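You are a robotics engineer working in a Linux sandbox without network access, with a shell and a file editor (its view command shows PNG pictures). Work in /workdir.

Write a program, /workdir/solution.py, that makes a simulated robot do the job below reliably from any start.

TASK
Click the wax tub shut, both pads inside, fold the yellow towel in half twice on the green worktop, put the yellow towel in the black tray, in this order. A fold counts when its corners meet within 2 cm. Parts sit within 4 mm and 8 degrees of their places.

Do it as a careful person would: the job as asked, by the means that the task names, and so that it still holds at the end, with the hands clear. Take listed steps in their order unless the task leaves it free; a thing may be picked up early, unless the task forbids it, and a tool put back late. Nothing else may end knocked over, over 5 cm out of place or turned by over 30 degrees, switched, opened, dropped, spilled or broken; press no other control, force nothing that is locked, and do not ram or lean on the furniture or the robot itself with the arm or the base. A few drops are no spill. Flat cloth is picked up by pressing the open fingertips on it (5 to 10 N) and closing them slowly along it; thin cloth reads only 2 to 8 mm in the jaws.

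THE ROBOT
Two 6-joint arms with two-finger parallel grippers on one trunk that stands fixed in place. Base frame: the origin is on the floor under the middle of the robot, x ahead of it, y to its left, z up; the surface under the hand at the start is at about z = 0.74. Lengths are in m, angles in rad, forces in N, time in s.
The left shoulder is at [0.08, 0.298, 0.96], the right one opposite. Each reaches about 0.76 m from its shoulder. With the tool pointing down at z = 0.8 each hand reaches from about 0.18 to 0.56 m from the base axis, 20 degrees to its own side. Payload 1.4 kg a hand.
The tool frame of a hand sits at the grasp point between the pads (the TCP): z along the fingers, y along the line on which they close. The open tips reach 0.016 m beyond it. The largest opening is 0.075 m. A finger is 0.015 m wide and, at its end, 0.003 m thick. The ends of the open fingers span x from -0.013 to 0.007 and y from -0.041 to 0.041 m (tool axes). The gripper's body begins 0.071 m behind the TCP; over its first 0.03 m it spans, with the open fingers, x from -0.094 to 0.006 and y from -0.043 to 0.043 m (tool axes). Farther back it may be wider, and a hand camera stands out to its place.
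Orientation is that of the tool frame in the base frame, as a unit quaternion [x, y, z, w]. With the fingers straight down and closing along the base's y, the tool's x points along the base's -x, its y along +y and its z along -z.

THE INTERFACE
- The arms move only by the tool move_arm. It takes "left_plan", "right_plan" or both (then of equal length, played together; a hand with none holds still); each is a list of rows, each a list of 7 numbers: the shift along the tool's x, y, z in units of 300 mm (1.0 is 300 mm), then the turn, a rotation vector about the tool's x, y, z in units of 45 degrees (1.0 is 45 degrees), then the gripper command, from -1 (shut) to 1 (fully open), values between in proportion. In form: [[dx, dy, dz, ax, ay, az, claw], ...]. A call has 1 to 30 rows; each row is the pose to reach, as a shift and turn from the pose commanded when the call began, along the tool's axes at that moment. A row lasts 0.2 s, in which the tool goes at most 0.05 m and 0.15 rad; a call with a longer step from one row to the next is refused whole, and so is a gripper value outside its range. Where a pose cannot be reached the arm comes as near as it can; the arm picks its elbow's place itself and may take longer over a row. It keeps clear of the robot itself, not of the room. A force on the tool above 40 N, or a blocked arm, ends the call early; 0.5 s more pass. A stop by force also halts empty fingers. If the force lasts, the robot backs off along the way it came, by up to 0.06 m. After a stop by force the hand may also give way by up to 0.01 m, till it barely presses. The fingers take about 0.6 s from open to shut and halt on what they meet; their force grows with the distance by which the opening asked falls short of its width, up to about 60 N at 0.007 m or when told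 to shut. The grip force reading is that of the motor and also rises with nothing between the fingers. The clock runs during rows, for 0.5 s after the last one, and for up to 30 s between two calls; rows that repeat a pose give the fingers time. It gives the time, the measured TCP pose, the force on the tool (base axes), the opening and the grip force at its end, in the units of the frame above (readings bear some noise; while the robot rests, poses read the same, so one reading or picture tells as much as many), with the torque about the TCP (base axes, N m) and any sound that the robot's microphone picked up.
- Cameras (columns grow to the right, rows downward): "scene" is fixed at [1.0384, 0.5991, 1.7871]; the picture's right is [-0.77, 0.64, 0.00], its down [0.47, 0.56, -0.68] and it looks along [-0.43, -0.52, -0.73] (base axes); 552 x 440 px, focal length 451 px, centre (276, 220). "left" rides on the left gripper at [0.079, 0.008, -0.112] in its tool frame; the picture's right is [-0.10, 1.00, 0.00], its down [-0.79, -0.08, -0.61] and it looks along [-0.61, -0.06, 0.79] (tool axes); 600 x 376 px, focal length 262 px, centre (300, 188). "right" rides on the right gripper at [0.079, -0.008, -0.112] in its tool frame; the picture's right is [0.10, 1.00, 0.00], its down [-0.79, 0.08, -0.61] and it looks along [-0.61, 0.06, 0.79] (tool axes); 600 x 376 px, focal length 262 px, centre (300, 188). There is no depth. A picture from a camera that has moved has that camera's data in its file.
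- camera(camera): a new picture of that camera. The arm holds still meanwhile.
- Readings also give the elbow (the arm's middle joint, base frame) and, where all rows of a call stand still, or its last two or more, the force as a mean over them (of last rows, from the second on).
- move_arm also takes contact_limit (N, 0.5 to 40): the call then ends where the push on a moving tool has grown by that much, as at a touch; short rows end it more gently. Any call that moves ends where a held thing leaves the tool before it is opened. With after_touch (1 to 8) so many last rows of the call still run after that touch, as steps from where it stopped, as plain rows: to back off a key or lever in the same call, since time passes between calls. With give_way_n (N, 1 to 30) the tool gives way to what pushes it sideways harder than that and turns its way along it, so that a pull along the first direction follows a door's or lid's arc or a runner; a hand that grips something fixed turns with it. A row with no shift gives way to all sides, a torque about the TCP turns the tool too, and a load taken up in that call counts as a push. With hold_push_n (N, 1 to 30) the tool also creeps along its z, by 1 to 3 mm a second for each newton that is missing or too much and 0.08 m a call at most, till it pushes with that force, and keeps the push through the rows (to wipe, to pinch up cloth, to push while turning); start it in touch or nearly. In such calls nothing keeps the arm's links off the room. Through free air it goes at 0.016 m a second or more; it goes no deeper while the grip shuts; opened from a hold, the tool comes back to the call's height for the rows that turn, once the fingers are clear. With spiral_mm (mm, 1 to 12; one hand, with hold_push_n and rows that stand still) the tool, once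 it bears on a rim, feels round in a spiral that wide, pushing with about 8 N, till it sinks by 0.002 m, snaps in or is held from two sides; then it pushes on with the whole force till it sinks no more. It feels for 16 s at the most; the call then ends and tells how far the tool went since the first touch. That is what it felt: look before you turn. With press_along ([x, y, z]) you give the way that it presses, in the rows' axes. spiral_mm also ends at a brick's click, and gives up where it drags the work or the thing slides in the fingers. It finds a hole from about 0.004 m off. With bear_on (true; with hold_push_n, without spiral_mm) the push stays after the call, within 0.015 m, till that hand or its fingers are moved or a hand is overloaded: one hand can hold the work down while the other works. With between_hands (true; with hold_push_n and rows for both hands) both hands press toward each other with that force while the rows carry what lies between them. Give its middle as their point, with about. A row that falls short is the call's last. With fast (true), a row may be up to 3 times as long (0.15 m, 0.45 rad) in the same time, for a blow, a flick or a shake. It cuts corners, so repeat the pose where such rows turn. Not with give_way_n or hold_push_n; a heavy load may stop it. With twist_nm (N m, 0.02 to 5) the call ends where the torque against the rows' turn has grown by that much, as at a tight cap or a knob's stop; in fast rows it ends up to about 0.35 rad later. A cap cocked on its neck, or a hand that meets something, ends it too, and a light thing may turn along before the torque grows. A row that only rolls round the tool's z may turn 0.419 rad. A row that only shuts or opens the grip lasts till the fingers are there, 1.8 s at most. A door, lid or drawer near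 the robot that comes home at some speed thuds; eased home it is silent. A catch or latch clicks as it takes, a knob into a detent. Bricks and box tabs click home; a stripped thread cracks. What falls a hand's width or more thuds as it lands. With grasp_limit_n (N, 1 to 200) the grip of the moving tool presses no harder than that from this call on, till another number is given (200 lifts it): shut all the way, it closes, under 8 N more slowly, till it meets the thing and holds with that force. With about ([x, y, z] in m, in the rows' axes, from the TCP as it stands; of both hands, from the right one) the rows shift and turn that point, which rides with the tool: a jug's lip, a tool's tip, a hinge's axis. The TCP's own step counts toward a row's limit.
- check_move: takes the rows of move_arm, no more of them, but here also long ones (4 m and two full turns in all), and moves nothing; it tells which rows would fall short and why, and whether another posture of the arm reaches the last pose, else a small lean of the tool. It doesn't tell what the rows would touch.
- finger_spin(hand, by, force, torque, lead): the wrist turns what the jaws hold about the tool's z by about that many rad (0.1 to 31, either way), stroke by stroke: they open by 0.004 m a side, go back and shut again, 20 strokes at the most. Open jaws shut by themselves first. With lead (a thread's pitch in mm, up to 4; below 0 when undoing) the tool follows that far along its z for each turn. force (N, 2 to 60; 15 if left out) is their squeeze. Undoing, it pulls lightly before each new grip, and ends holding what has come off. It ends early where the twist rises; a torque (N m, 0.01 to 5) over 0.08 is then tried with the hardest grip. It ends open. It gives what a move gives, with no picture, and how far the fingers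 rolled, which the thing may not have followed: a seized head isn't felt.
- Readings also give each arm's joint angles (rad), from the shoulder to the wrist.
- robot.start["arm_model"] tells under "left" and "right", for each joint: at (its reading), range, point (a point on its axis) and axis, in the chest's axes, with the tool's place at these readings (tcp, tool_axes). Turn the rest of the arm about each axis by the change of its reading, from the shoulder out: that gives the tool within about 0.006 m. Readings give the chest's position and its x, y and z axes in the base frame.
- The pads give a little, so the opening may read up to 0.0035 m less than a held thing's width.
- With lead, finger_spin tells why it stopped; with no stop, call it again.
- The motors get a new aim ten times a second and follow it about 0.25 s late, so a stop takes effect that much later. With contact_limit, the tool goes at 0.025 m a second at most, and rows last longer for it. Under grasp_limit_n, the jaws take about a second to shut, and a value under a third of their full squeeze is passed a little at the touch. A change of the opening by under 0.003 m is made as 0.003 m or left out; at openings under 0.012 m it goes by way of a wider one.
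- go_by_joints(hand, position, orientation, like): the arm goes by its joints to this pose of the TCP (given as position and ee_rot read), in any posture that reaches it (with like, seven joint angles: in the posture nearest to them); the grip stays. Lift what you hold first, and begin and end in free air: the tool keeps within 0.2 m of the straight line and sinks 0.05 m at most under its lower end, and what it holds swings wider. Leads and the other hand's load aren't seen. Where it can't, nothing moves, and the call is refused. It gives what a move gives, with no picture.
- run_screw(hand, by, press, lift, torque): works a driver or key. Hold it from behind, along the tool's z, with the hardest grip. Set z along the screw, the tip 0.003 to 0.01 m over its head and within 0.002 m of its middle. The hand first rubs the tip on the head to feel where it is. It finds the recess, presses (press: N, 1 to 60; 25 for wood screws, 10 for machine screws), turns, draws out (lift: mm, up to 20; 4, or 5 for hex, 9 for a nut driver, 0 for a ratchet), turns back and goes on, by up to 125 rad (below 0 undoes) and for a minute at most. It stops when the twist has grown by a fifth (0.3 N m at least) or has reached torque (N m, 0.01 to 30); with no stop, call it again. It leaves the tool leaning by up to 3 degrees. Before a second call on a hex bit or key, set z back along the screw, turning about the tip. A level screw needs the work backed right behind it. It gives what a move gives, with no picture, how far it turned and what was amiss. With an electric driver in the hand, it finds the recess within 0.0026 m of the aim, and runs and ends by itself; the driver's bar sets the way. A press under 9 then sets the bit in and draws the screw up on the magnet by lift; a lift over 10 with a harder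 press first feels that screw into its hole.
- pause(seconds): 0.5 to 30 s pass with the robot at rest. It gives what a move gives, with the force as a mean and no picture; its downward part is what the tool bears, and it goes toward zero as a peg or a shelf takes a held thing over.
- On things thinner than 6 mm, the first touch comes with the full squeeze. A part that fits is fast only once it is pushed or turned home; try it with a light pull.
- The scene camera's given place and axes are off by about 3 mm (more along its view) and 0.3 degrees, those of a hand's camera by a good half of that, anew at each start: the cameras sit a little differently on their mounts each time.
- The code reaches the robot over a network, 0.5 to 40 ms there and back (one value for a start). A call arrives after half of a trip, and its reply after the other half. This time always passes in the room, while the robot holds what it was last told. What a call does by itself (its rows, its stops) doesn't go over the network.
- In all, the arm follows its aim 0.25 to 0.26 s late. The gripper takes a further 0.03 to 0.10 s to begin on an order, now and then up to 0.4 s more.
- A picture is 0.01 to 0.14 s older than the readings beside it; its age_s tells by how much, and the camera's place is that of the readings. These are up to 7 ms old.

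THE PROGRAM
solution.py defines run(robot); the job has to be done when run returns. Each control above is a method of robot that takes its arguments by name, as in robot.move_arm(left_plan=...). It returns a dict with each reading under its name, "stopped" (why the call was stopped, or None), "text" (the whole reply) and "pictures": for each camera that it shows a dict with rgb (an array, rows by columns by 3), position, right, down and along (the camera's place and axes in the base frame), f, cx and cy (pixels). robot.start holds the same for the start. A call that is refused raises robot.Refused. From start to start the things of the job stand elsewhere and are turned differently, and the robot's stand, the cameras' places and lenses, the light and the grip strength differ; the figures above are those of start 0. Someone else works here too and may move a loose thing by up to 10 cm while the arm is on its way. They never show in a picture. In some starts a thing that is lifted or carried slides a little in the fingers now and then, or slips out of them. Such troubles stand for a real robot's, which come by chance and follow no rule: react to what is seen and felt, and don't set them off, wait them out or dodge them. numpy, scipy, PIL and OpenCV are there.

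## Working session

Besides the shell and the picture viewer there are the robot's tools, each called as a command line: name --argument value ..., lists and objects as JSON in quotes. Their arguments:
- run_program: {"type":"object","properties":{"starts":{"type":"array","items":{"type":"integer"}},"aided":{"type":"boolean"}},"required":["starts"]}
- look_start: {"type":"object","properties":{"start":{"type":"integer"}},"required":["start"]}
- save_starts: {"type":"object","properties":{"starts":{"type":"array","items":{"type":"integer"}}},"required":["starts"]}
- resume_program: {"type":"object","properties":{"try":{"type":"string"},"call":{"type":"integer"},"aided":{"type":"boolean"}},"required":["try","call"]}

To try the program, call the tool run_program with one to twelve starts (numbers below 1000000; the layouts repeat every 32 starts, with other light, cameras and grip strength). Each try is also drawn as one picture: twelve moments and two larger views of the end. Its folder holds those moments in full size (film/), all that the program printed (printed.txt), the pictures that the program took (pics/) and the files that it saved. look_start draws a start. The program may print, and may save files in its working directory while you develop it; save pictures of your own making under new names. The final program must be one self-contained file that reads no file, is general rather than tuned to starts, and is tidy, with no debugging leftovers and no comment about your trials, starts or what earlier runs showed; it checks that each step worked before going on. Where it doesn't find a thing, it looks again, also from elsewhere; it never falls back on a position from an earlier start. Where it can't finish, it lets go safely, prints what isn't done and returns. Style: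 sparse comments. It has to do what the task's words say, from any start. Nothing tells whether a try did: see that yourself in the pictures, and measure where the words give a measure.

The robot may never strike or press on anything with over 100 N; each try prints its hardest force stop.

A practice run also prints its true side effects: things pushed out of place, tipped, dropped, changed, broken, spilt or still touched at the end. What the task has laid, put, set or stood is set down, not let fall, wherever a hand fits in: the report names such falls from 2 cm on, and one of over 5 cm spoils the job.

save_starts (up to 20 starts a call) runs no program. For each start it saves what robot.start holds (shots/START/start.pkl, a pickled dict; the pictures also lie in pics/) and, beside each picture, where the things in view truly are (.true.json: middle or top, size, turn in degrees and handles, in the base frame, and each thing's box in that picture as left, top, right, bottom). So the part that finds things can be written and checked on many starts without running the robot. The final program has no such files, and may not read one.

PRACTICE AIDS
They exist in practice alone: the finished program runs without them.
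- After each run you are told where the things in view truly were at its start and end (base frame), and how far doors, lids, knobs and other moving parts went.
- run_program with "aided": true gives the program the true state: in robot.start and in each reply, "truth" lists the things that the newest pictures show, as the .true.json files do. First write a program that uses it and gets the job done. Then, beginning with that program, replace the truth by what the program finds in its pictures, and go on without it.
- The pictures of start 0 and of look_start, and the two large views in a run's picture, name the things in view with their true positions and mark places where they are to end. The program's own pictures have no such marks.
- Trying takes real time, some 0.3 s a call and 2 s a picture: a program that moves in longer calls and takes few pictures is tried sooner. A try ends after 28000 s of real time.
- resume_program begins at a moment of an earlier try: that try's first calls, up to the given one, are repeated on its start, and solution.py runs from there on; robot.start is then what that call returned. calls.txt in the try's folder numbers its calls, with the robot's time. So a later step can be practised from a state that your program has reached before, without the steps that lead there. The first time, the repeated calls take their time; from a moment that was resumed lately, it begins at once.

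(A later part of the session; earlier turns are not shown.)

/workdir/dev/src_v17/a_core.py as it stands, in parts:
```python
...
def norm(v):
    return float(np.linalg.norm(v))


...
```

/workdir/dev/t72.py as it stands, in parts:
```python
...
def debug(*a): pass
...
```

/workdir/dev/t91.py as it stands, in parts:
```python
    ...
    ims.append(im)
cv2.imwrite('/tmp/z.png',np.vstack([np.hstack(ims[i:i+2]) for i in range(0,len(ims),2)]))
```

```bash
cd /workdir && cat > dev/t92.py <<'E'
import sys,glob,re,numpy as np
for d in sorted(sum([glob.glob('/workdir/runs/%s_*'%a) for a in sys.argv[1].split(',')],[])):
    T=open(d+'/debug.txt').read()
    if 'MARK even' not in T: print(d,'no'); continue
    T=T[T.index('MARK even'):]
    C=np.array(eval(re.findall(r'TOWEL before (\[\[.*\]\])',T)[0])); print(d[14:],'rel',(C[:3]-C[3]).tolist())
    for l in T.split('\n'):
        if 'EVEN' in l or 'STOP' in l: print('   ',l[12:].replace("'",'').replace(', ',','))
E
python3 dev/t92.py 188; sed -n '/MARK even/,$p' runs/188_start708/debug.txt | head -30
```

```text
188_start706 rel [[1, 5, 5], [-1, 11, 10], [-2, -2, 17]]
    {a: 0.03,b: 0.04,w: 0.034,f: 4,lift: 0.008,pull: 0.0} width 0.0 z 16.3 went [-2,0,12] moved [[-2,1,0],[-2,0,0],[-2,-2,0],[-3,1,0]] rel [[2,5,5],[0,10,10],[-1,-5,17]]
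    {a: 0.03,b: 0.04,w: 0.034,f: 7,lift: 0.008,pull: 0.0} width 6.8 z 16.5 went [-3,1,12] moved [[-3,6,0],[-3,-1,1],[0,0,0],[-2,5,0]] rel [[1,6,5],[-1,4,11],[1,-10,17]]
188_start707 rel [[2, 2, 5], [-1, 6, 11], [3, -7, 17]]
    {a: 0.04,b: 0.03,w: 0.024,f: 4,lift: 0.008,pull: 0.01,yaw: -1.57} width 0.0 z 13.4 went [-1,12,15] moved [[-2,0,0],[-1,1,-1],[-2,0,0],[-1,0,0]] rel [[1,2,5],[-1,7,10],[2,-7,17]]
    {a: 0.04,b: 0.03,w: 0.032,f: 7,lift: 0.008,pull: 0.01,yaw: -1.57} width 3.8 z 12.3 went [-1,11,16] moved [[1,1,0],[1,1,0],[-4,6,1],[1,2,0]] rel [[1,1,5],[-1,6,10],[-3,-3,18]]
188_start708 rel [[-5, 1, 5], [-2, 14, 5], [7, 1, 15]]
    stopped in row 3 (right hand): the held thing left the tool; the commanded pose is now the measured one
    {a: 0.03,b: 0.035,w: 0.024,f: 4,lift: 0.008,pull: 0.0} width 12.2 z 21.5 went [1,0,6] moved [[0,2,0],[0,2,0],[0,2,0],[-1,2,0]] rel [[-4,1,5],[-1,14,5],[8,1,15]]
    {a: 0.03,b: 0.035,w: 0.024,f: 4,lift: 0.008,pull: 0.008} width 0.0 z 19.3 went [-1,9,7] moved [[-4,8,0],[-5,8,1],[-4,11,1],[-4,8,0]] rel [[-4,1,5],[-2,14,6],[8,4,16]]
188_start709 rel [[-2, 2, 5], [-1, 10, 7], [4, 1, 18]]
    stopped in row 4 (right hand): the held thing left the tool; the commanded pose is now the measured one
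    {a: 0.03,b: 0.035,w: 0.024,f: 7,lift: 0.008,pull: 0.0} width 12.7 z 17.2 went [-4,0,10] moved [[-2,1,0],[-2,2,0],[-2,1,0],[-2,1,0]] rel [[-2,2,5],[-1,11,7],[4,1,18]]
    stopped in row 2 (right hand): the held thing left the tool; the commanded pose is now the measured one
    {a: 0.03,b: 0.035,w: 0.024,f: 7,lift: 0.008,pull: 0.008} width 16.7 z 16.8 went [-4,7,11] moved [[-1,1,0],[-1,1,0],[0,0,0],[-2,1,0]] rel [[-1,2,5],[0,11,7],[6,0,18]]
188_start710 rel [[1, -6, 5], [0, 7, 4], [4, -7, 17]]
    {a: 0.03,b: 0.04,w: 0.034,f: 4,lift: 0.008,pull: 0.0} width 4.0 z 15.2 went [-4,0,14] moved [[1,1,0],[1,2,-1],[-1,3,0],[-1,3,0]] rel [[3,-8,5],[2,6,3],[4,-7,17]]
    stopped in row 5 (right hand): the held thing left the tool; the commanded pose is now the measured one
    {a: 0.03,b: 0.04,w: 0.034,f: 7,lift: 0.008,pull: 0.0} width 16.6 z 15.2 went [-1,1,10] moved [[-1,5,0],[-1,5,1],[0,0,0],[0,4,0]] rel [[2,-7,5],[1,7,4],[4,-11,17]]
188_start711 rel [[0, 2, 5], [-1, 12, 8], [2, -2, 18]]
    {a: 0.04,b: 0.03,w: 0.024,f: 4,lift: 0.008,pull: 0.01,yaw: -1.57} width 0.0 z 17.1 went [-1,10,10] moved [[-1,0,0],[0,0,0],[-1,1,0],[-1,1,0]] rel [[0,1,5],[0,11,8],[2,-2,18]]
    {a: 0.04,b: 0.03,w: 0.032,f: 7,lift: 0.008,pull: 0.01,yaw: -1.57} width 6.5 z 16.5 went [0,9,11] moved [[-3,15,0],[-9,13,-1],[-5,13,0],[-3,14,0]] rel [[0,2,5],[-6,10,7],[0,-3,18]]
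188_start712 rel [[2, -4, 5], [-1, 10, 8], [4, -4, 17]]
    {a: 0.03,b: 0.035,w: 0.024,f: 4,lift: 0.008,pull: 0.0} width 0.0 z 16.9 went [-1,0,11] moved [[-2,1,0],[-1,1,0],[-2,2,0],[-1,1,0]] rel [[1,-4,5],[-1,10,8],[3,-3,17]]
    {a: 0.03,b: 0.035,w: 0.024,f: 4,lift: 0.008,pull: 0.008} width 0.0 z 17.6 went [1,8,10] moved [[0,-1,0],[0,0,0],[0,0,0],[0,0,0]] rel [[1,-5,5],[-1,10,8],[3,-3,17]]
188_start713 rel [[-1, 1, 5], [1, 5, 10], [5, -8, 18]]
    {a: 0.03,b: 0.035,w: 0.024,f: 7,lift: 0.008,pull: 0.0} width 0.0 z 14.8 went [-2,0,14] moved [[-3,2,0],[-3,2,0],[-3,1,0],[-3,2,0]] rel [[-1,1,5],[1,5,10],[5,-9,18]]
    {a: 0.03,b: 0.035,w: 0.024,f: 7,lift: 0.008,pull: 0.008} width 0.0 z 14.8 went [-1,6,15] moved [[-2,2,0],[-2,1,0],[-3,2,0],[-2,2,0]] rel [[-1,1,5],[1,4,10],[4,-9,18]]
 171.5 MARK even 147
 171.5    TOWEL before [[534, -423, 752], [537, -410, 752], [546, -423, 762], [539, -424, 747]] 0.776 0.27
 175.8    TOWEL view0 [[534, -423, 752], [537, -410, 752], [546, -423, 762], [539, -424, 747]] 0.776 0.27
 178.2    TOWEL view50 [[534, -423, 752], [537, -410, 752], [546, -423, 762], [539, -424, 747]] 0.776 0.27
 180.6    TOWEL view100 [[534, -423, 752], [537, -410, 752], [546, -423, 762], [539, -424, 747]] 0.776 0.27
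 185.4 down | r tip [ 513.9 -457.4  762.6] F [-4.   1.2  2.9] w 24.5 g 0
 186.4 pressed | r tip [ 513.1 -457.   761.6] F [0.5 0.6 4.2] w 24.5 g 0
 188.0 STOP stopped in row 3 (right hand): the held thing left the tool; the commanded pose is now the measured one
 188.0 shut | r tip [ 513.2 -457.1  761.5] F [-0.4 -0.1  4.7] w 12.2 g 4
 188.0    TOWEL shut [[534, -425, 751], [538, -413, 754], [546, -427, 761], [539, -426, 747]] 0.776 0.27
 189.3 pulled | r tip [ 514.1 -457.4  767.5] F [ 5.5 -1.6 -0.3] w 20.2 g 0
 190.5    TOWEL pulled [[534, -421, 752], [537, -409, 752], [547, -422, 762], [539, -422, 747]] 0.776 0.27
 195.1    TOWEL after [[534, -421, 752], [537, -408, 752], [546, -421, 762], [538, -422, 747]] 0.776 0.27
 195.1 EVEN {'a': 0.03, 'b': 0.035, 'w': 0.024, 'f': 4, 'lift': 0.008, 'pull': 0.0} width 12.2 z 21.5 went [1, 0, 6] moved [[0, 2, 0], [0, 2, 0], [0, 2, 0], [-1, 2, 0]] rel [[-4, 1, 5], [-1, 14, 5], [8, 1, 15]]
 195.1    TOWEL before [[534, -421, 752], [537, -408, 752], [546, -421, 762], [538, -422, 747]] 0.776 0.27
 197.9    TOWEL view50 [[534, -421, 752], [537, -408, 752], [546, -421, 762], [538, -422, 747]] 0.776 0.27
 203.5 down | r tip [ 513.5 -454.9  763. ] F [-0.8 -0.1  3.8] w 24.1 g 0
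 204.4 pressed | r tip [ 512.8 -454.6  761.3] F [-1.5  0.6  5.1] w 24.1 g 0
 206.8 shut | r tip [ 512.  -454.3  759.3] F [-2.   0.5  4.9] w 0.0 g 43
 206.8    TOWEL shut [[532, -418, 753], [535, -406, 755], [543, -419, 767], [537, -419, 747]] 0.776 0.27
 208.5 pulled | r tip [ 510.7 -445.5  766.3] F [ 6.8 -1.2 -0.5] w 0.0 g 43
 209.8    TOWEL pulled [[531, -413, 752], [533, -400, 753], [543, -410, 765], [535, -414, 747]] 0.776 0.27
 214.2    TOWEL after [[530, -413, 752], [532, -400, 753], [542, -410, 763], [534, -414, 747]] 0.776 0.27
 214.2 EVEN {'a': 0.03, 'b': 0.035, 'w': 0.024, 'f': 4, 'lift': 0.008, 'pull': 0.008} width 0.0 z 19.3 went [-1, 9, 7] moved [[-4, 8, 0], [-5, 8, 1], [-4, 11, 1], [-4, 8, 0]] rel [[-4, 1, 5], [-2, 14, 6], [8, 4, 16]]
 214.2    TOWEL before [[530, -413, 752], [532, -400, 753], [542, -410, 763], [534, -414, 747]] 0.776 0.27
 217.1    TOWEL view50 [[530, -413, 752], [532, -400, 753], [542, -410, 763], [534, -414, 747]] 0.776 0.27
```

```bash
cd /workdir && sed -n '/MARK second_fold/,/MARK stow/p' runs/186_start703/debug.txt; sed -n '/MARK second_fold/,/MARK stow/p' runs/186_start696/debug.txt | tail -22;  sed -n '/MARK stow/,$p' runs/186_start696/debug.txt
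```

```text
 221.2 MARK second_fold 203
 225.3 find [[336.4, 151.4], [388.7, -211.4], [560.4, -175.4], [508.5, 178.7]] [ 7.9 -4.  -0.7 -5. ]
 225.3    TOWEL  [[512, 175, 750], [562, -165, 760], [566, -175, 745], [513, 178, 744]] 0.76 0.51
 225.3 pitch 4.0
 225.3 room 86.0
 229.6 approach right [ 478.6 -187.3  748. ] [ 481.6 -187.1  748. ]
 232.2 approach right [ 481.6 -187.1  748. ] [ 481.1 -186.4  748. ]
 237.2 pressed | r tip [ 475.8 -169.7  743.9] F [-0.3  0.8  9.5] w 48.3 g 0
 242.5 shut | r tip [ 469.2 -158.7  748.3] F [-2.7  0.3  3.7] w 7.2 g 45
 243.8 lift | r tip [ 467.2 -158.5  778.1] F [-0.5  0.6 -1.8] w 7.2 g 45
 245.1    TOWEL lift [[515, 163, 750], [544, -177, 790], [538, -185, 771], [516, 166, 744]] 0.801 0.47
 245.1 back 85.0
 248.4 corner scene right [547.  -10.4 748. ]
 248.4    TOWEL far [[552, -17, 750], [561, -228, 900], [555, -243, 886], [553, -14, 744]] 0.911 0.31
 248.4 back 84.4
 252.3 refine right 2 -3.9
 252.3    TOWEL refine [[552, -17, 750], [558, -88, 848], [557, -109, 836], [553, -14, 744]] 0.851 0.25
 254.3 miss [[-2.1, 3.5, -3.0]]
 258.8 left [[-1.8, 1.5, -3.4]]
 260.0 overhang right [25, 'h'] radius 148.5
 260.0 laid | r tip [468.  -59.8 764.7] F [-0.5 -0.1  0.4] w 6.8 g 44
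 260.0    TOWEL laid [[552, -17, 749], [543, -47, 798], [547, -71, 783], [552, -14, 743]] 0.798 0.25
 260.0 lean -9.889902424487852
 263.8 FOLD2 | r tip [472.1 -81.8 858.7] F [-1.2 -0.5 -1.5] w 55.5 g 0
 265.0    TOWEL FOLD2 [[552, -17, 749], [544, 1, 743], [549, -11, 759], [553, -14, 743]] 0.771 0.28
 265.0 MARK stow 239
 215.7    TOWEL lift [[482, 138, 752], [512, -203, 790], [504, -210, 779], [483, 140, 744]] 0.8 0.47
 215.7 back 84.3
 218.9 corner scene right [513.1   3.8 748. ]
 218.9    TOWEL far [[513, -1, 751], [523, -230, 904], [519, -238, 889], [514, 1, 744]] 0.91 0.32
 218.9 back 85.4
 219.8 anchored [1.5 2.2 8.9]
 223.6 refine right 2 0.2
 223.6    TOWEL refine [[513, -1, 751], [518, -80, 855], [516, -99, 840], [514, 1, 744]] 0.855 0.26
 225.8 miss [[-4.2, 0.2, -1.9]]
 229.7 left [[-1.8, -0.1, -5.4]]
 230.9 overhang right [30, 'h'] radius 148.5
 230.9 laid | r tip [431.3 -41.5 762.7] F [0.7 0.9 0.2] w 7.0 g 49
 230.9    TOWEL laid [[513, 0, 749], [511, -30, 799], [508, -57, 785], [514, 1, 743]] 0.799 0.25
 236.8 miss [[1.1, -1.3, -1.1]]
 237.7 left [[0.5, -0.2, -0.9]]
 239.0 overhang right [7, 'h'] radius 138.9
 239.0 laid | r tip [434.5 -50.7 765.3] F [-2.2 -1.8  0.2] w 7.0 g 50
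 239.0    TOWEL laid [[513, -1, 750], [515, -40, 799], [511, -67, 787], [514, 1, 744]] 0.799 0.26
 239.0 lean -10.795260599034059
 242.7 FOLD2 | r tip [435.7 -70.3 858.1] F [-1.9 -0.3 -2.3] w 54.9 g 0
 244.0    TOWEL FOLD2 [[513, 0, 748], [515, 4, 753], [515, -11, 763], [514, 1, 743]] 0.771 0.26
 244.0 MARK stow 219
 244.0 MARK stow 219
 246.8 find [[343.1, -20.9], [361.5, -197.1], [542.7, -177.8], [515.8, 9.0]] [-1.7  3.4  9.9 -3.5]
 246.8    TOWEL  [[513, 0, 748], [515, 4, 753], [515, -11, 763], [514, 1, 743]] 0.771 0.26
 246.8 PROBE 0.028 0.068 0.22
 246.8 room 77.8
 251.1 approach right [ 424.3 -190.9  756. ] [ 421.5 -186.3  756. ]
 253.5 approach right [ 421.5 -186.3  756. ] [ 420.7 -186.6  756. ]
 259.8 pressed | r tip [ 414.8 -158.5  747.5] F [-1.1  0.2  9.4] w 73.5 g 0
 264.7 shut | r tip [ 412.6 -149.   748. ] F [ 1.4 -1.3  3.6] w 12.3 g 52
 266.1 lift | r tip [ 411.3 -149.3  777.4] F [-1.2  0.5 -2.3] w 12.3 g 51
 267.3    TOWEL lift [[507, -17, 749], [510, -13, 752], [510, -27, 763], [509, -16, 743]] 0.818 0.21
 273.4 over | r tip [ 384.6 -402.2  807.2] F [-3.9  2.2 -0.5] w 12.3 g 51
 274.7    TOWEL over [[490, -299, 752], [493, -295, 756], [500, -312, 764], [491, -300, 747]] 0.849 0.2
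 276.4 mid | r tip [ 384.1 -437.9  774.4] F [-3.7  3.5 -0.3] w 12.3 g 51
 277.7    TOWEL mid [[482, -308, 752], [485, -304, 756], [492, -321, 764], [483, -309, 747]] 0.815 0.22
 277.7 trailing 91.8
 282.0 STOWED | r tip [ 384.5 -438.1  877.4] F [ 0.5  0.7 -1. ] w 39.9 g 0
 283.2    TOWEL STOWED [[482, -308, 752], [485, -304, 756], [493, -322, 764], [483, -309, 747]] 0.772 0.27
 283.2 MARK tuck_in 253
 285.1 stowed [[-85.7, -98.2], [94.6, 89.1]]
 285.1    TOWEL TUCK [[482, -308, 752], [485, -304, 756], [493, -322, 764], [483, -309, 747]] 0.772 0.27
```

```bash
cd /workdir && cat > dev/t93.py <<'E'
import sys,glob,re,numpy as np, itertools
np.set_printoptions(precision=2,suppress=True,linewidth=250)
rows=[];names=[]
def vec(s): return np.array([float(x) for x in s.split()])
for d in sorted(sum([glob.glob('/workdir/runs/%s_*'%a) for a in sys.argv[1].split(',')],[])):
    try: T=open(d+'/debug.txt').read()
    except: continue
    G=lambda tag,T=T:[np.array(eval(x),float) for x in re.findall(r'TOWEL %s (\[\[.*\]\])'%tag,T)]
    if not (G('FOLD1') and G('FOLD2') and G('STOWED')): continue
    F1,F2,S=G('FOLD1')[-1],G('FOLD2')[-1],G('STOWED')[-1]
    T2=T[T.rindex('TOWEL FOLD1'):T.rindex('TOWEL FOLD2')]; T3=T[T.rindex('TOWEL FOLD2'):]
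    l=F1[3,:2]-F1[2,:2]; l/=np.linalg.norm(l); M=np.array([[l[1],-l[0],0],[*l,0],[0,0,1]])
    L=G('laid',T2); ov=re.findall(r'overhang right \[(-?\d+), \'(.)\'\] radius ([\d.]+)',T2)
    if not ov or len(ov)!=len(L): continue
    hand=vec(re.findall(r'laid \| r tip \[(.*?)\]',T2)[-1]); far=G('far',T2)[-1]; ref=G('refine',T2)[-1]
    corner=vec(re.findall(r'corner \w+ right \[(.*?)\]',T2)[-1])
    r=re.findall(r'refine right 2 (\S+)',T2)[-1]; r=0 if r=='False' else float(r)
    left=np.array(eval(re.findall(r' left (\[\[.*)',T2)[-1]))[0]
    shut=vec(re.findall(r'shut \| r tip \[(.*?)\]',T2)[-1]); pressed=vec(re.findall(r'pressed \| r tip \[(.*?)\]',T2)[-1])
    w=float(re.findall(r'shut \| r .* w ([\d.]+)',T2)[-1]); w2=float(re.findall(r'laid \| r .* w ([\d.]+)',T2)[-1])
    edge=vec(re.findall(r'approach right \[.*?\] \[(.*?)\]',T2)[-1])
    rel=(F2[:3]-F2[3])@M.T; relS=S[:3]-S[3]
    ws=float(re.findall(r'shut \| r .* w ([\d.]+)',T3)[-1])
    rows.append(dict(y=rel[1:,1].mean(),x=rel[1:,0].mean(),ov=float(ov[-1][0]),scene=ov[-1][1]=='s',rad=float(ov[-1][2]),lays=len(L),h=M[1]@(hand-L[-1][3]),hx=M[0]@(hand-L[-1][3]),hz=hand[2],slide=M[1]@(L[-1][3]-far[3]),slide2=M[1]@(F2[3]-L[-1][3]),cerr=M[1]@(corner-far[3]),ref=r,left=M[1]@left,
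      pitch=float(re.findall(r'pitch ([\d.]+)',T2)[-1]),lean=float(re.findall(r'lean (\S+)',T2)[-1]),w=w,w2=w2,bite=M[1]@(shut-edge),ptrue=M[1]@(pressed-F1[2]),strue=M[1]@(shut-F1[2]),By1=M[1]@(F1[1]-F1[2]),Ay1=M[1]@(F1[0]-F1[3]),Ax1=M[0]@(F1[0]-F1[3]),Bx1=M[0]@(F1[1]-F1[2]),turn=np.degrees(np.arctan2(-l[0],l[1])),X=hand[0],Y=hand[1],
      ws=ws,grips=len(re.findall('PROBE',T3)),dC=relS[2,1]-rel[2,1],dB=relS[1,1]-rel[1,1],dA=relS[0,1]-rel[0,1]))
    names.append(d[14:])
V={k:np.array([r[k] for r in rows],float) for k in rows[0]}
print(len(rows))
def reg(y,xs,m=None):
    m=np.ones(len(rows),bool) if m is None else m
    X=np.c_[np.array([V[x] for x in xs]).T,np.ones(len(rows))][m]; c=np.linalg.lstsq(X,V[y][m],rcond=None)[0]
    return (V[y][m]-X@c).std(),' '.join('%+.2f %s'%(a,b) for a,b in zip(c,list(xs)+['']))
if __name__=='__main__':
    for k in V: print('%7s %7.1f %5.1f  r(y) %.2f r(dC) %.2f'%(k,V[k].mean(),V[k].std(),np.corrcoef(V[k],V['y'])[0,1],np.corrcoef(V[k],V['dC'])[0,1]))
    ks=[k for k in V if k not in('y','x','dC','dB','dA','ws','grips')]
    for n in (1,2,3):
        for r in sorted(reg('y',c) for c in itertools.combinations(ks,n))[:5]: print('%.2f %s'%r)
    o=np.argsort(V['y'])
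    for i in list(o[:10])+list(o[-10:]): print(names[i],' '.join('%s %.0f'%(k,V[k][i]) for k in ('y','ov','scene','lays','h','hz','slide','slide2','cerr','ref','left','pitch','lean','w','bite','strue','By1','turn')))
E
python3 dev/t93.py 154,155,156,157,158,159,161,177,184,186,188 2>/dev/null
```

```text
(no output)
```

```bash
cd /workdir && python3 dev/t93.py 154,155,156,157,158,159,161,177,184,186,188 2>&1 | tail -70
```

```text
Traceback (most recent call last):
  File "/workdir/dev/t93.py", line 15, in <module>
    hand=vec(re.findall(r'laid \| r tip \[(.*?)\]',T2)[-1]); far=G('far',T2)[-1]; ref=G('refine',T2)[-1]
                                                                                      ~~~~~~~~~~~~~~^^^^
IndexError: list index out of range
```

```bash
cd /workdir && sed -i "s/; ref=G('refine',T2)\[-1\]//" dev/t93.py && python3 dev/t93.py 154,155,156,157,158,159,161,177,184,186,188 2>&1 | tail -70
```

```text
Traceback (most recent call last):
  File "/workdir/dev/t93.py", line 17, in <module>
    r=re.findall(r'refine right 2 (\S+)',T2)[-1]; r=0 if r=='False' else float(r)
      ~~~~~~~~~~~~~~~~~~~~~~~~~~~~~~~~~~~~~~^^^^
IndexError: list index out of range
```

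```bash
cd /workdir && sed -i "s/r=re.findall(r'refine right 2 (\\\\S+)',T2)\[-1\]/r=(['0']+re.findall(r'refine right 2 (\\\\S+)',T2))[-1]/" dev/t93.py && python3 dev/t93.py 154,155,156,157,158,159,161,177,184,186,188 2>&1 | tail -70; grep -L "refine" runs/1[5-8]*/debug.txt | cut -c6-8 | uniq -c
```

```text
Traceback (most recent call last):
  File "/workdir/dev/t93.py", line 18, in <module>
    left=np.array(eval(re.findall(r' left (\[\[.*)',T2)[-1]))[0]
                       ~~~~~~~~~~~~~~~~~~~~~~~~~~~~~~~~^^^^
IndexError: list index out of range
     12 154
     12 155
     12 156
     12 157
     12 158
     12 159
      8 165
      1 167
      7 174
     12 175
      6 180
      1 181
      3 182
     12 185
```

```bash
cd /workdir && sed -i "s/left=np.array(eval(re.findall(r' left (\\\\\[\\\\\[.\*)',T2)\[-1\]))\[0\]/left=np.array(eval((['[[0,0,0]]']+re.findall(r' left (\\\\[\\\\[.*)',T2))[-1]))[0]/" dev/t93.py && python3 dev/t93.py 161,177,178,184,186,188 2>&1 | tail -70; echo; python3 dev/t93.py 154,155,156,157,158,159 2>&1 | tail -36
```

```text
  c /= stddev[None, :]
48
      y     0.3   4.2  r(y) 1.00 r(dC) 0.03
      x    -1.8   2.7  r(y) -0.33 r(dC) -0.02
     ov    15.1   4.7  r(y) 0.21 r(dC) -0.09
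  scene     0.0   0.0  r(y) nan r(dC) nan
    rad   147.4   2.4  r(y) 0.22 r(dC) -0.02
   lays     1.1   0.3  r(y) -0.25 r(dC) 0.01
      h   -35.5   3.6  r(y) 0.40 r(dC) -0.02
     hx   -85.4   2.6  r(y) -0.13 r(dC) 0.04
     hz   766.0   1.3  r(y) 0.26 r(dC) 0.16
  slide     0.1   0.4  r(y) 0.01 r(dC) -0.28
 slide2    -0.1   0.3  r(y) -0.10 r(dC) 0.01
   cerr     3.1   3.3  r(y) 0.39 r(dC) 0.13
    ref    -2.3   3.1  r(y) -0.21 r(dC) -0.10
   left     0.1   0.6  r(y) 0.39 r(dC) -0.12
  pitch     6.3   6.6  r(y) -0.16 r(dC) -0.01
   lean   -10.6   0.9  r(y) -0.03 r(dC) 0.11
      w     7.4   0.6  r(y) -0.23 r(dC) -0.21
     w2     6.7   0.7  r(y) -0.11 r(dC) -0.09
   bite    25.7   2.2  r(y) 0.44 r(dC) 0.08
  ptrue    18.8   6.4  r(y) 0.08 r(dC) -0.14
  strue    27.3   6.6  r(y) 0.22 r(dC) -0.11
    By1    12.0   2.9  r(y) -0.11 r(dC) 0.23
    Ay1    -0.9   2.6  r(y) 0.27 r(dC) 0.11
    Ax1    -1.9   3.2  r(y) -0.29 r(dC) 0.04
    Bx1     1.7   4.6  r(y) 0.04 r(dC) 0.07
   turn     7.7   2.6  r(y) 0.00 r(dC) -0.20
      X   430.8  18.1  r(y) 0.18 r(dC) 0.05
      Y   -37.0  57.1  r(y) -0.20 r(dC) -0.04
     ws    11.8   3.7  r(y) 0.03 r(dC) -0.09
  grips     1.0   0.0  r(y) nan r(dC) nan
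     dC    -2.5   9.0  r(y) 0.03 r(dC) 1.00
     dB     1.3  10.3  r(y) -0.00 r(dC) 0.97
     dA    -0.1   3.3  r(y) -0.38 r(dC) 0.45
3.77 +0.83 bite -21.20 
3.86 +0.47 h +16.77 
3.87 +2.73 left -0.02 
3.87 +0.51 cerr -1.34 
4.03 -0.38 Ax1 -0.46 
3.10 +0.62 h +1.06 bite -5.16 
3.46 +0.97 bite +0.59 Ay1 -24.14 
3.46 +0.46 cerr +0.78 bite -21.21 
3.48 +0.66 h -0.59 ref +22.33 
3.50 +0.50 cerr +2.71 left -1.60 
2.88 +0.74 h -0.42 ref +0.93 bite +1.51 
2.93 +0.54 h +0.32 cerr +0.99 bite -7.06 
3.01 +0.56 h +1.31 left +0.95 bite -4.44 
3.02 +0.60 h +0.99 bite -0.24 Ax1 -4.30 
3.05 +0.59 h +1.07 bite +0.03 X -20.09 
184_start1201 y -9 ov 10 scene 0 lays 2 h -40 hz 764 slide -0 slide2 0 cerr 1 ref 1 left 0 pitch 4 lean -12 w 8 bite 23 strue 25 By1 11 turn 4
186_start701 y -8 ov 12 scene 0 lays 1 h -43 hz 766 slide 0 slide2 0 cerr 2 ref -4 left -1 pitch 16 lean -9 w 10 bite 22 strue 20 By1 12 turn 7
177_start650 y -7 ov 13 scene 0 lays 1 h -41 hz 766 slide 0 slide2 0 cerr -1 ref -2 left 0 pitch 0 lean -11 w 8 bite 27 strue 25 By1 15 turn 4
188_start713 y -7 ov 14 scene 0 lays 1 h -33 hz 766 slide 1 slide2 0 cerr 2 ref 3 left -1 pitch 12 lean -11 w 8 bite 25 strue 25 By1 12 turn 9
177_start649 y -6 ov 10 scene 0 lays 1 h -34 hz 765 slide 0 slide2 0 cerr -1 ref 2 left -1 pitch 12 lean -9 w 8 bite 26 strue 26 By1 7 turn 8
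178_start649 y -5 ov 17 scene 0 lays 1 h -36 hz 764 slide 1 slide2 0 cerr -2 ref 1 left 0 pitch 12 lean -11 w 8 bite 25 strue 27 By1 6 turn 10
186_start696 y -5 ov 7 scene 0 lays 2 h -41 hz 765 slide 0 slide2 0 cerr 3 ref 0 left -0 pitch 4 lean -11 w 7 bite 26 strue 30 By1 11 turn 8
178_start650 y -3 ov 18 scene 0 lays 1 h -38 hz 767 slide 0 slide2 0 cerr -1 ref -1 left 0 pitch 0 lean -11 w 7 bite 26 strue 24 By1 15 turn 4
161_start610 y -3 ov 8 scene 0 lays 1 h -39 hz 766 slide 0 slide2 0 cerr 1 ref -5 left -0 pitch 0 lean -11 w 6 bite 24 strue 19 By1 10 turn 5
161_start603 y -3 ov 15 scene 0 lays 1 h -36 hz 767 slide 0 slide2 -0 cerr 2 ref -2 left 0 pitch 0 lean -11 w 7 bite 25 strue 24 By1 15 turn 13
178_start648 y 4 ov 12 scene 0 lays 1 h -40 hz 768 slide 0 slide2 -0 cerr 3 ref -6 left -0 pitch 0 lean -11 w 8 bite 29 strue 30 By1 10 turn 6
161_start604 y 4 ov 13 scene 0 lays 1 h -32 hz 768 slide 0 slide2 0 cerr 1 ref 2 left -0 pitch 0 lean -12 w 8 bite 27 strue 29 By1 11 turn 13
188_start710 y 4 ov 18 scene 0 lays 1 h -33 hz 767 slide 0 slide2 0 cerr 1 ref -1 left 0 pitch 4 lean -10 w 8 bite 26 strue 26 By1 11 turn 7
161_start605 y 4 ov 19 scene 0 lays 1 h -28 hz 766 slide 0 slide2 0 cerr 8 ref -1 left 1 pitch 20 lean -9 w 7 bite 24 strue 25 By1 17 turn 6
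186_start700 y 6 ov 23 scene 0 lays 1 h -40 hz 764 slide 0 slide2 0 cerr -2 ref -0 left 1 pitch 4 lean -12 w 7 bite 31 strue 29 By1 9 turn 13
188_start712 y 6 ov 9 scene 0 lays 1 h -35 hz 767 slide 0 slide2 0 cerr 4 ref -6 left 1 pitch 0 lean -11 w 7 bite 31 strue 32 By1 10 turn 5
161_start600 y 6 ov 11 scene 0 lays 1 h -31 hz 765 slide 0 slide2 0 cerr 11 ref -8 left 1 pitch 4 lean -11 w 7 bite 27 strue 29 By1 9 turn 8
184_start721 y 6 ov 18 scene 0 lays 1 h -36 hz 767 slide 0 slide2 0 cerr 1 ref -0 left 0 pitch 8 lean -9 w 7 bite 28 strue 27 By1 7 turn 5
178_start647 y 10 ov 18 scene 0 lays 1 h -33 hz 768 slide 0 slide2 0 cerr 3 ref 0 left 1 pitch 0 lean -11 w 8 bite 26 strue 27 By1 13 turn 7
186_start703 y 10 ov 25 scene 0 lays 1 h -33 hz 765 slide 0 slide2 -0 cerr 4 ref -4 left 2 pitch 4 lean -10 w 7 bite 29 strue 30 By1 10 turn 9

     dA    -0.4   3.6  r(y) -0.15 r(dC) 0.71
3.81 +1.30 cerr -4.66 
3.95 +0.80 h +26.99 
4.62 +0.31 ov -4.32 
4.69 +0.53 hx +46.98 
4.79 -0.11 X +47.31 
3.53 +0.23 ov +1.20 cerr -7.70 
3.56 +0.40 hx +1.22 cerr +30.78 
3.56 +1.34 cerr +0.84 bite -25.75 
3.57 +1.27 cerr +0.51 strue -17.85 
3.63 +0.86 h +0.98 bite +4.64 
3.05 +0.58 hx +1.14 cerr +0.75 strue +27.09 
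3.16 +0.49 hx +1.26 cerr +1.02 bite +12.84 
3.31 +0.25 ov +1.28 cerr +3.65 left -8.46 
3.33 +0.29 ov +1.23 cerr -0.18 pitch -7.57 
3.33 +0.20 ov +0.35 hx +1.14 cerr +23.28 
159_start598 y -14 ov 1 scene 0 lays 1 h -35 hz 764 slide -0 slide2 0 cerr 2 ref 0 left 0 pitch 8 lean -9 w 8 bite 21 strue 18 By1 17 turn 10
154_start577 y -10 ov 16 scene 0 lays 1 h -41 hz 765 slide 1 slide2 -1 cerr 1 ref 0 left 0 pitch 12 lean -10 w 12 bite 24 strue 25 By1 15 turn 9
156_start577 y -8 ov 16 scene 0 lays 1 h -37 hz 765 slide 0 slide2 0 cerr 0 ref 0 left 0 pitch 12 lean -10 w 7 bite 24 strue 25 By1 17 turn 9
157_start577 y -8 ov 19 scene 0 lays 1 h -39 hz 767 slide 1 slide2 0 cerr 1 ref 0 left 0 pitch 12 lean -10 w 7 bite 25 strue 25 By1 19 turn 9
154_start572 y -8 ov 13 scene 0 lays 1 h -37 hz 767 slide 1 slide2 0 cerr -1 ref 0 left 0 pitch 0 lean -10 w 7 bite 25 strue 26 By1 14 turn 13
154_start573 y -7 ov 17 scene 0 lays 1 h -33 hz 766 slide -0 slide2 0 cerr 5 ref 0 left 0 pitch 16 lean -9 w 7 bite 25 strue 24 By1 13 turn 6
158_start580 y -6 ov 7 scene 0 lays 1 h -39 hz 766 slide 1 slide2 0 cerr 4 ref 0 left -1 pitch 0 lean -11 w 9 bite 26 strue 27 By1 13 turn 6
158_start578 y -5 ov 14 scene 0 lays 1 h -37 hz 767 slide 0 slide2 0 cerr 2 ref 0 left -0 pitch 0 lean -11 w 7 bite 26 strue 22 By1 11 turn 5
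155_start577 y -5 ov 17 scene 0 lays 1 h -37 hz 766 slide 1 slide2 0 cerr 1 ref 0 left 0 pitch 12 lean -9 w 7 bite 24 strue 25 By1 12 turn 9
154_start571 y -5 ov 15 scene 0 lays 1 h -40 hz 766 slide 0 slide2 0 cerr 1 ref 0 left 0 pitch 4 lean -11 w 7 bite 26 strue 28 By1 18 turn 17
159_start594 y 5 ov 17 scene 0 lays 1 h -33 hz 767 slide 0 slide2 0 cerr 2 ref 0 left 1 pitch 0 lean -12 w 6 bite 25 strue 22 By1 13 turn 5
159_start597 y 6 ov 24 scene 0 lays 1 h -29 hz 763 slide 1 slide2 -1 cerr 10 ref 0 left -1 pitch 4 lean -11 w 8 bite 24 strue 25 By1 17 turn 9
154_start566 y 6 ov 12 scene 0 lays 1 h -27 hz 766 slide 0 slide2 0 cerr 9 ref 0 left 0 pitch 8 lean -9 w 6 bite 24 strue 25 By1 13 turn 7
156_start413 y 6 ov 22 scene 0 lays 1 h -23 hz 767 slide 1 slide2 -1 cerr 6 ref 0 left 0 pitch 20 lean -10 w 6 bite 25 strue 26 By1 15 turn 7
155_start566 y 6 ov 15 scene 0 lays 1 h -27 hz 765 slide 0 slide2 0 cerr 9 ref 0 left 0 pitch 8 lean -9 w 7 bite 25 strue 25 By1 15 turn 7
157_start566 y 6 ov 13 scene 0 lays 1 h -29 hz 765 slide 0 slide2 0 cerr 7 ref 0 left 0 pitch 8 lean -9 w 6 bite 23 strue 24 By1 13 turn 8
157_start413 y 6 ov 22 scene 0 lays 1 h -28 hz 766 slide 0 slide2 0 cerr 4 ref 0 left 0 pitch 20 lean -10 w 6 bite 25 strue 25 By1 12 turn 6
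156_start568 y 10 ov 9 scene 0 lays 1 h -31 hz 766 slide 0 slide2 0 cerr 7 ref 0 left 0 pitch 0 lean -9 w 6 bite 24 strue 26 By1 18 turn 8
159_start600 y 14 ov 27 scene 0 lays 1 h -25 hz 768 slide 0 slide2 0 cerr 10 ref 0 left 0 pitch 4 lean -11 w 7 bite 29 strue 30 By1 9 turn 8
158_start584 y 20 ov 37 scene 0 lays 1 h -32 hz 766 slide 0 slide2 0 cerr 7 ref 0 left 0 pitch 0 lean -11 w 7 bite 29 strue 31 By1 9 turn 5
```

```bash
cd /workdir && cat > dev/t94.py <<'E'
import sys; sys.argv=[sys.argv[0],sys.argv[1]]
exec(open('/workdir/dev/t93.py').read().split("if __name__")[0])
V['y0']=V['y']-(V['rad']-148.5)
new=np.array([int(n[:3])>=161 for n in names])
obs=['ov','ref','bite','pitch','w','w2','left','hz','turn','X','Y','lean','hx']
for m,nm in ((new,'new'),(~new,'old')):
    print(nm,m.sum(),V['y0'][m].std())
    for n in (1,2,3,4):
        for r in sorted(reg('y0',c,m) for c in itertools.combinations(obs,n))[:3]: print('  %.2f %s'%r)
    print('  %.2f %s'%reg('y0',['bite','ref','ov'],m)); print('  %.2f %s'%reg('ov',['bite','ref'],m)); print('  %.2f %s'%reg('cerr',['ref'],m)); print('  %.2f %s'%reg('y0',['bite','ref','cerr'],m)); print('  %.2f %s'%reg('bite',['ptrue','pitch','Y','w'],m))
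import matplotlib; matplotlib.use('Agg'); import matplotlib.pyplot as plt
f,a=plt.subplots(2,2,figsize=(12,9))
for ax,k in zip(a.ravel(),('bite','ov','ref','cerr')): ax.scatter(V[k],V['y0'],c=new,cmap='bwr'); ax.set_xlabel(k); ax.grid()
plt.savefig('/tmp/z.png')
E
python3 dev/t94.py 154,155,156,157,158,159,161,177,178,184,186,188 2>&1 | tail -50; sed -n '/MARK first_fold/,/MARK second/p' runs/186_start699/debug.txt
```

```text
119
new 48 4.366599097699218
  3.85 +0.92 bite -22.36 
  4.08 +2.55 left +1.08 
  4.23 -1.67 w +13.74 
  3.70 +0.80 bite +1.83 left -19.40 
  3.73 +0.90 bite -1.50 w -10.60 
  3.79 +0.94 bite +0.04 X -39.63 
  3.65 +0.82 bite +1.73 left +0.03 X -34.23 
  3.65 +0.81 bite -1.00 w +1.41 left -12.23 
  3.68 +0.92 bite -1.43 w +0.04 X -26.85 
  3.61 +0.84 bite -0.97 w +1.33 left +0.03 X -26.82 
  3.62 +0.68 bite -2.44 w +1.62 w2 +1.50 left -9.04 
  3.63 +0.80 bite +1.81 left -0.21 turn +0.05 X -38.78 
  3.84 +0.87 bite -0.10 ref +0.04 ov -21.91 
  4.71 +0.20 bite +0.13 ref +10.30 
  2.65 -0.62 ref +1.70 
  3.20 +1.00 bite +0.43 ref +0.81 cerr -26.00 
  1.93 -0.01 ptrue +0.08 pitch -0.03 Y +0.11 w +23.62 
old 71 5.036783940484916
  4.80 +0.45 hx +40.90 
  4.80 +0.24 ov -1.73 
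  4.85 -0.10 X +42.78 
  4.41 +0.35 ov -0.29 pitch -1.37 
  4.54 +0.98 bite +0.54 hx +24.19 
  4.57 -0.10 X +0.48 hx +88.40 
  4.14 +0.38 ov -0.40 pitch -0.41 turn +1.99 
  4.15 +0.36 ov -0.31 pitch -0.11 X +44.69 
  4.19 +0.31 ov -0.30 pitch +0.41 hx +35.00 
  3.80 +0.34 ov -0.43 pitch -0.48 turn +0.49 hx +46.01 
  3.87 +0.32 ov -0.32 pitch -0.12 X +0.45 hx +87.96 
  4.01 +0.35 ov -0.41 pitch -1.02 w -0.47 turn +10.44 
  4.72 +0.56 bite -0.00 ref +0.20 ov -15.30 
  6.24 +0.99 bite +0.00 ref -9.69 
  2.53 +0.00 ref +3.85 
  3.74 +0.92 bite -0.00 ref +1.24 cerr -26.05 
  1.49 +0.15 ptrue +0.04 pitch -0.01 Y -0.16 w +22.90 
Traceback (most recent call last):
  File "/workdir/dev/t94.py", line 11, in <module>
    import matplotlib; matplotlib.use('Agg'); import matplotlib.pyplot as plt
    ^^^^^^^^^^^^^^^^^
ModuleNotFoundError: No module named 'matplotlib'
 174.8 MARK first_fold 157
 177.1 find [[293.5, -13.9], [375.5, -346.4], [724.6, -267.0], [637.7, 78.9]] [-14.7   1.   -0.4  -0.5]
 177.1    TOWEL  [[297, -15, 744], [376, -349, 743], [724, -269, 745], [639, 76, 744]] 0.757 0.98
 182.3 approach left [297.2 -28.5 744. ] [300.6 -29.6 744. ]
 182.3 approach right [ 371.9 -331.8  744. ] [ 369.3 -332.   744. ]
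 184.8 approach left [300.6 -29.6 744. ] [300.9 -30.6 744. ]
 184.8 approach right [ 369.3 -332.   744. ] [ 369.5 -332.   744. ]
 191.1 pressed | l tip [312.4 -28.3 748.5] F [ 0.9 -1.9  8.6] w 36.0 g 0 | r tip [ 377.1 -328.7  743.2] F [-1.6  0.6 12.6] w 36.0 g 0
 198.9 shut | l tip [318.6 -26.8 748.5] F [ 0.4 -1.5  3.9] w 4.1 g 54 | r tip [ 386.8 -327.3  744. ] F [-0.8  0.1  5. ] w 3.4 g 18
 200.3 lift | l tip [318.3 -26.4 777.8] F [ 0.4  0.6 -1.7] w 4.1 g 54 | r tip [ 386.5 -327.5  778.7] F [-0.3 -0.1 -2.4] w 3.1 g 17
 201.5    TOWEL lift [[313, -17, 781], [391, -342, 779], [721, -271, 745], [632, 76, 744]] 0.785 0.96
 201.5 shifts [ 14.3 143.6]
 205.6 corner scene left [470.3  59.4 744. ]
 205.6 corner scene right [ 571.5 -284.3  744. ]
 205.6    TOWEL far [[297, -7, 890], [380, -331, 887], [571, -287, 745], [472, 57, 744]] 0.894 0.61
 209.5 refine left 1 3.7
 209.5    TOWEL refine [[394, 24, 830], [489, -298, 823], [571, -287, 745], [472, 57, 744]] 0.833 0.52
 209.5 refine right 1 -1.5
 209.5    TOWEL refine [[394, 24, 830], [489, -298, 823], [571, -287, 745], [472, 57, 744]] 0.833 0.52
 211.6 miss [[-4.7, 0.2, -2.0], [-1.4, -0.2, -3.1]]
 215.5 left [[-0.0, -0.8, -2.1], [0.2, 0.1, -2.6]]
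 216.8 overhang left [-5, 'h'] radius 149.0
 216.8 overhang right [-11, 'h'] radius 149.0
 216.8 laid | l tip [448.7  32.  761.4] F [-2.1  1.3  0. ] w 4.1 g 54 | r tip [ 532.7 -267.2  760.6] F [-0.3 -0.2  0.2] w 3.1 g 18
 216.8    TOWEL laid [[441, 40, 765], [540, -283, 760], [571, -287, 745], [475, 56, 744]] 0.769 0.52
 221.5 FOLD1 | l tip [453.5  31.9 841. ] F [ 0.3  0.2 -2.3] w 35.0 g 0 | r tip [ 534.8 -267.2  841.6] F [5.  0.6 0.9] w 35.0 g 0
 222.7    TOWEL FOLD1 [[474, 54, 751], [557, -279, 753], [570, -287, 745], [475, 56, 744]] 0.757 0.52
 222.7 MARK second_fold 201
```

```bash
cd /workdir && cat > dev/t95.py <<'E'
import sys,glob,re,numpy as np, itertools
np.set_printoptions(precision=2,suppress=True,linewidth=250)
rows=[];names=[]
def vec(s): return np.array([float(x) for x in s.split()])
for d in sorted(sum([glob.glob('/workdir/runs/%s_*'%a) for a in sys.argv[1].split(',')],[])):
    try: T=open(d+'/debug.txt').read()
    except: continue
    G=lambda tag,T=T:[np.array(eval(x),float) for x in re.findall(r'TOWEL %s (\[\[.*\]\])'%tag,T)]
    if not G('FOLD1'): continue
    F1=G('FOLD1')[-1]; T1=T[T.index('MARK first_fold'):T.rindex('TOWEL FOLD1')]
    l=F1[3,:2]-F1[2,:2]; l/=np.linalg.norm(l); M=np.array([[l[1],-l[0],0],[*l,0],[0,0,1]])
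    r={}
    for i,(s,S,k,o) in enumerate((('l','left',0,3),('r','right',1,2))):
        line=lambda tag:re.findall(r'%s \|.*?%s tip \[(.*?)\] F \[.*?\] w ([\d.]+)'%(tag,s),T1)[-1]
        edge=vec(re.findall(r'approach %s \[.*?\] \[(.*?)\]'%S,T1)[-1])
        r[s+'bite'],r[s+'side']=(M@(vec(line('shut')[0])-edge))[:2]; r[s+'w']=float(line('shut')[1]); r[s+'pz']=vec(line('pressed')[0])[2]; r[s+'pbite']=M[0]@(vec(line('pressed')[0])-edge)
        ov=re.findall(r'overhang %s \[(-?\d+), \'(.)\'\] radius ([\d.]+)'%S,T1)
        if not ov: break
        r[s+'ov']=float(ov[-1][0]); r[s+'rad']=float(ov[-1][2]); r[s+'lays']=len(ov)
        x=(['0']+re.findall(r'refine %s 1 (\S+)'%S,T1))[-1]; r[s+'ref']=0 if x=='False' else float(x)
        r[s+'x'],r[s+'y']=(M@(F1[k]-F1[o]))[:2]; r[s+'x0']=r[s+'x']-(r[s+'rad']-149); r[s+'z']=F1[k,2]-744
        r[s+'cerr'],r[s+'cerry']=(M@(vec(re.findall(r'corner \w+ %s \[(.*?)\]'%S,T1)[-1])-G('far',T1)[-1][o]))[:2]
        r[s+'hz']=vec(line('laid')[0])[2]; r[s+'X']=vec(line('laid')[0])[0]; r[s+'Y']=vec(line('laid')[0])[1]
    else:
        r['turn']=np.degrees(np.arctan2(-l[0],l[1])); rows.append(r); names.append(d[14:])
V={k:np.array([r[k] for r in rows],float) for k in rows[0]}
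new=np.array([int(n[:3])>=161 for n in names])
def reg(y,xs,m=None):
    m=np.ones(len(rows),bool) if m is None else m
    X=np.c_[np.array([V[x] for x in xs]).T,np.ones(len(rows))][m]; c=np.linalg.lstsq(X,V[y][m],rcond=None)[0]
    return (V[y][m]-X@c).std(),' '.join('%+.2f %s'%(a,b) for a,b in zip(c,list(xs)+['']))
print(len(rows),new.sum(),' '.join('%s %.1f(%.1f)'%(k,v[new].mean(),v[new].std()) for k,v in V.items()))
for s in 'lr':
  for y in ('x0','y'):
    for m,nm in ((new,'new'),(~new,'old')):
        print(s+y,nm,'%.2f'%V[s+y][m].std())
        obs=[s+k for k in ('bite','side','w','pz','pbite','ov','ref','hz','X','Y')]+['turn']
        for n in (1,2,3):
            for r in sorted(reg(s+y,c,m) for c in itertools.combinations(obs,n))[:2 if n<3 else 1]: print('    %.2f %s'%r)
        if y=='x0': print('    %.2f %s'%reg(s+y,[s+'bite',s+'ref',s+'cerr'],m))
        else: print('    %.2f %s'%reg(s+y,['lcerry','rcerry','lside','rside'],m))
E
python3 dev/t95.py 154,155,156,157,158,159,161,177,178,184,186,188 2>&1 | tail -70
```

```text
120 48 lbite 17.1(2.3) lside 1.9(1.7) lw 4.2(0.6) lpz 745.2(1.9) lpbite 11.1(2.0) lov 1.2(4.1) lrad 149.0(1.1) llays 1.1(0.3) lref 2.6(1.1) lx -1.9(3.2) ly -0.9(2.6) lx0 -1.8(3.2) lz 7.9(2.8) lcerr -2.2(1.4) lcerry 0.8(1.9) lhz 761.8(1.4) lX 453.1(14.5) lY 131.7(69.9) rbite 15.2(3.2) rside -1.5(1.7) rw 3.7(1.0) rpz 741.4(1.3) rpbite 9.0(2.6) rov 1.7(4.6) rrad 149.9(3.1) rlays 1.1(0.3) rref 2.3(1.7) rx 1.7(4.6) ry 12.0(2.9) rx0 0.8(6.3) rz 12.3(2.8) rcerr -1.4(1.8) rcerry -0.2(2.2) rhz 762.2(1.3) rX 497.9(21.6) rY -184.5(67.6) turn 7.7(2.6)
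lx0 new 3.21
    3.06 -0.51 lpz +377.54 
    3.07 +0.41 lbite -8.86 
    2.73 +0.66 lbite -0.81 lpz +590.54 
    2.79 -0.82 lside -0.79 lpz +586.15 
    2.66 +0.85 lbite -0.90 lpz -0.37 lpbite +657.29 
    3.04 +0.40 lbite -0.28 lref +0.14 lcerr -7.64 
lx0 old 3.79
    3.52 +0.32 lov -4.27 
    3.60 +0.02 lY -6.38 
    3.43 +0.35 lov +0.06 lX -31.27 
    3.43 +0.26 lov +0.01 lY -5.94 
    3.35 +0.38 lbite +0.29 lov +0.01 lY -12.97 
    3.44 +0.21 lbite -0.00 lref +1.02 lcerr -4.91 
ly new 2.61
    2.52 +0.62 lref -2.47 
    2.55 +0.01 lY -1.91 
    2.47 +0.13 lov +0.73 lref -2.90 
    2.47 -0.23 lbite +0.63 lref +1.39 
    2.40 -0.26 lbite +0.15 lov +0.75 lref +1.41 
    2.16 -0.29 lcerry +0.81 rcerry +0.25 lside -0.19 rside -1.23 
ly old 2.12
    1.88 +0.22 lov +0.33 
    1.97 +0.55 lside -0.53 
    1.80 +0.40 lside +0.19 lov -0.44 
    1.84 -0.21 lbite +0.20 lov +3.94 
    1.78 +0.40 lside +0.17 lov +0.00 lY -0.96 
    1.84 +0.33 lcerry +0.11 rcerry +0.52 lside +0.02 rside -1.03 
rx0 new 6.32
    5.54 +0.66 rov -0.30 
    5.89 -0.11 rX +53.44 
    5.14 +1.20 rside +0.66 rov +1.51 
    5.36 -1.12 rpz +0.58 rov +831.72 
    4.90 +1.31 rside +0.53 rov -0.08 rX +40.40 
    6.22 +0.24 rbite +0.24 rref -0.28 rcerr -3.84 
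rx0 old 4.54
    4.09 +0.03 rY +6.09 
    4.28 -0.63 rbite +10.74 
    3.88 -0.55 rbite +0.03 rY +13.81 
    4.02 -0.35 rpbite +0.03 rY +9.51 
    3.80 -0.78 rbite +0.66 rside +0.03 rY +18.79 
    4.18 -0.62 rbite +0.00 rref +0.46 rcerr +11.30 
ry new 2.91
    2.71 -0.33 rbite +17.08 
    2.79 -0.18 rov +12.35 
    2.54 -0.36 rbite -0.21 rov +17.85 
    2.63 -0.52 rbite +0.33 rpbite +16.91 
    2.46 -0.35 rbite -0.21 rov +0.48 rhz -345.29 
    2.77 +0.16 lcerry +0.07 rcerry +0.11 lside -0.42 rside +11.09 
ry old 3.16
    2.87 +0.33 turn +10.65 
    2.91 -0.52 rbite +20.78 
    2.60 -0.52 rbite +0.32 turn +18.27 
    2.69 -0.55 rbite +0.05 rX -4.42 
    2.54 -0.46 rbite +0.72 rhz +0.33 turn -533.59 
    2.69 +1.36 lcerry -0.77 rcerry +0.75 lside -0.05 rside +9.88 
```

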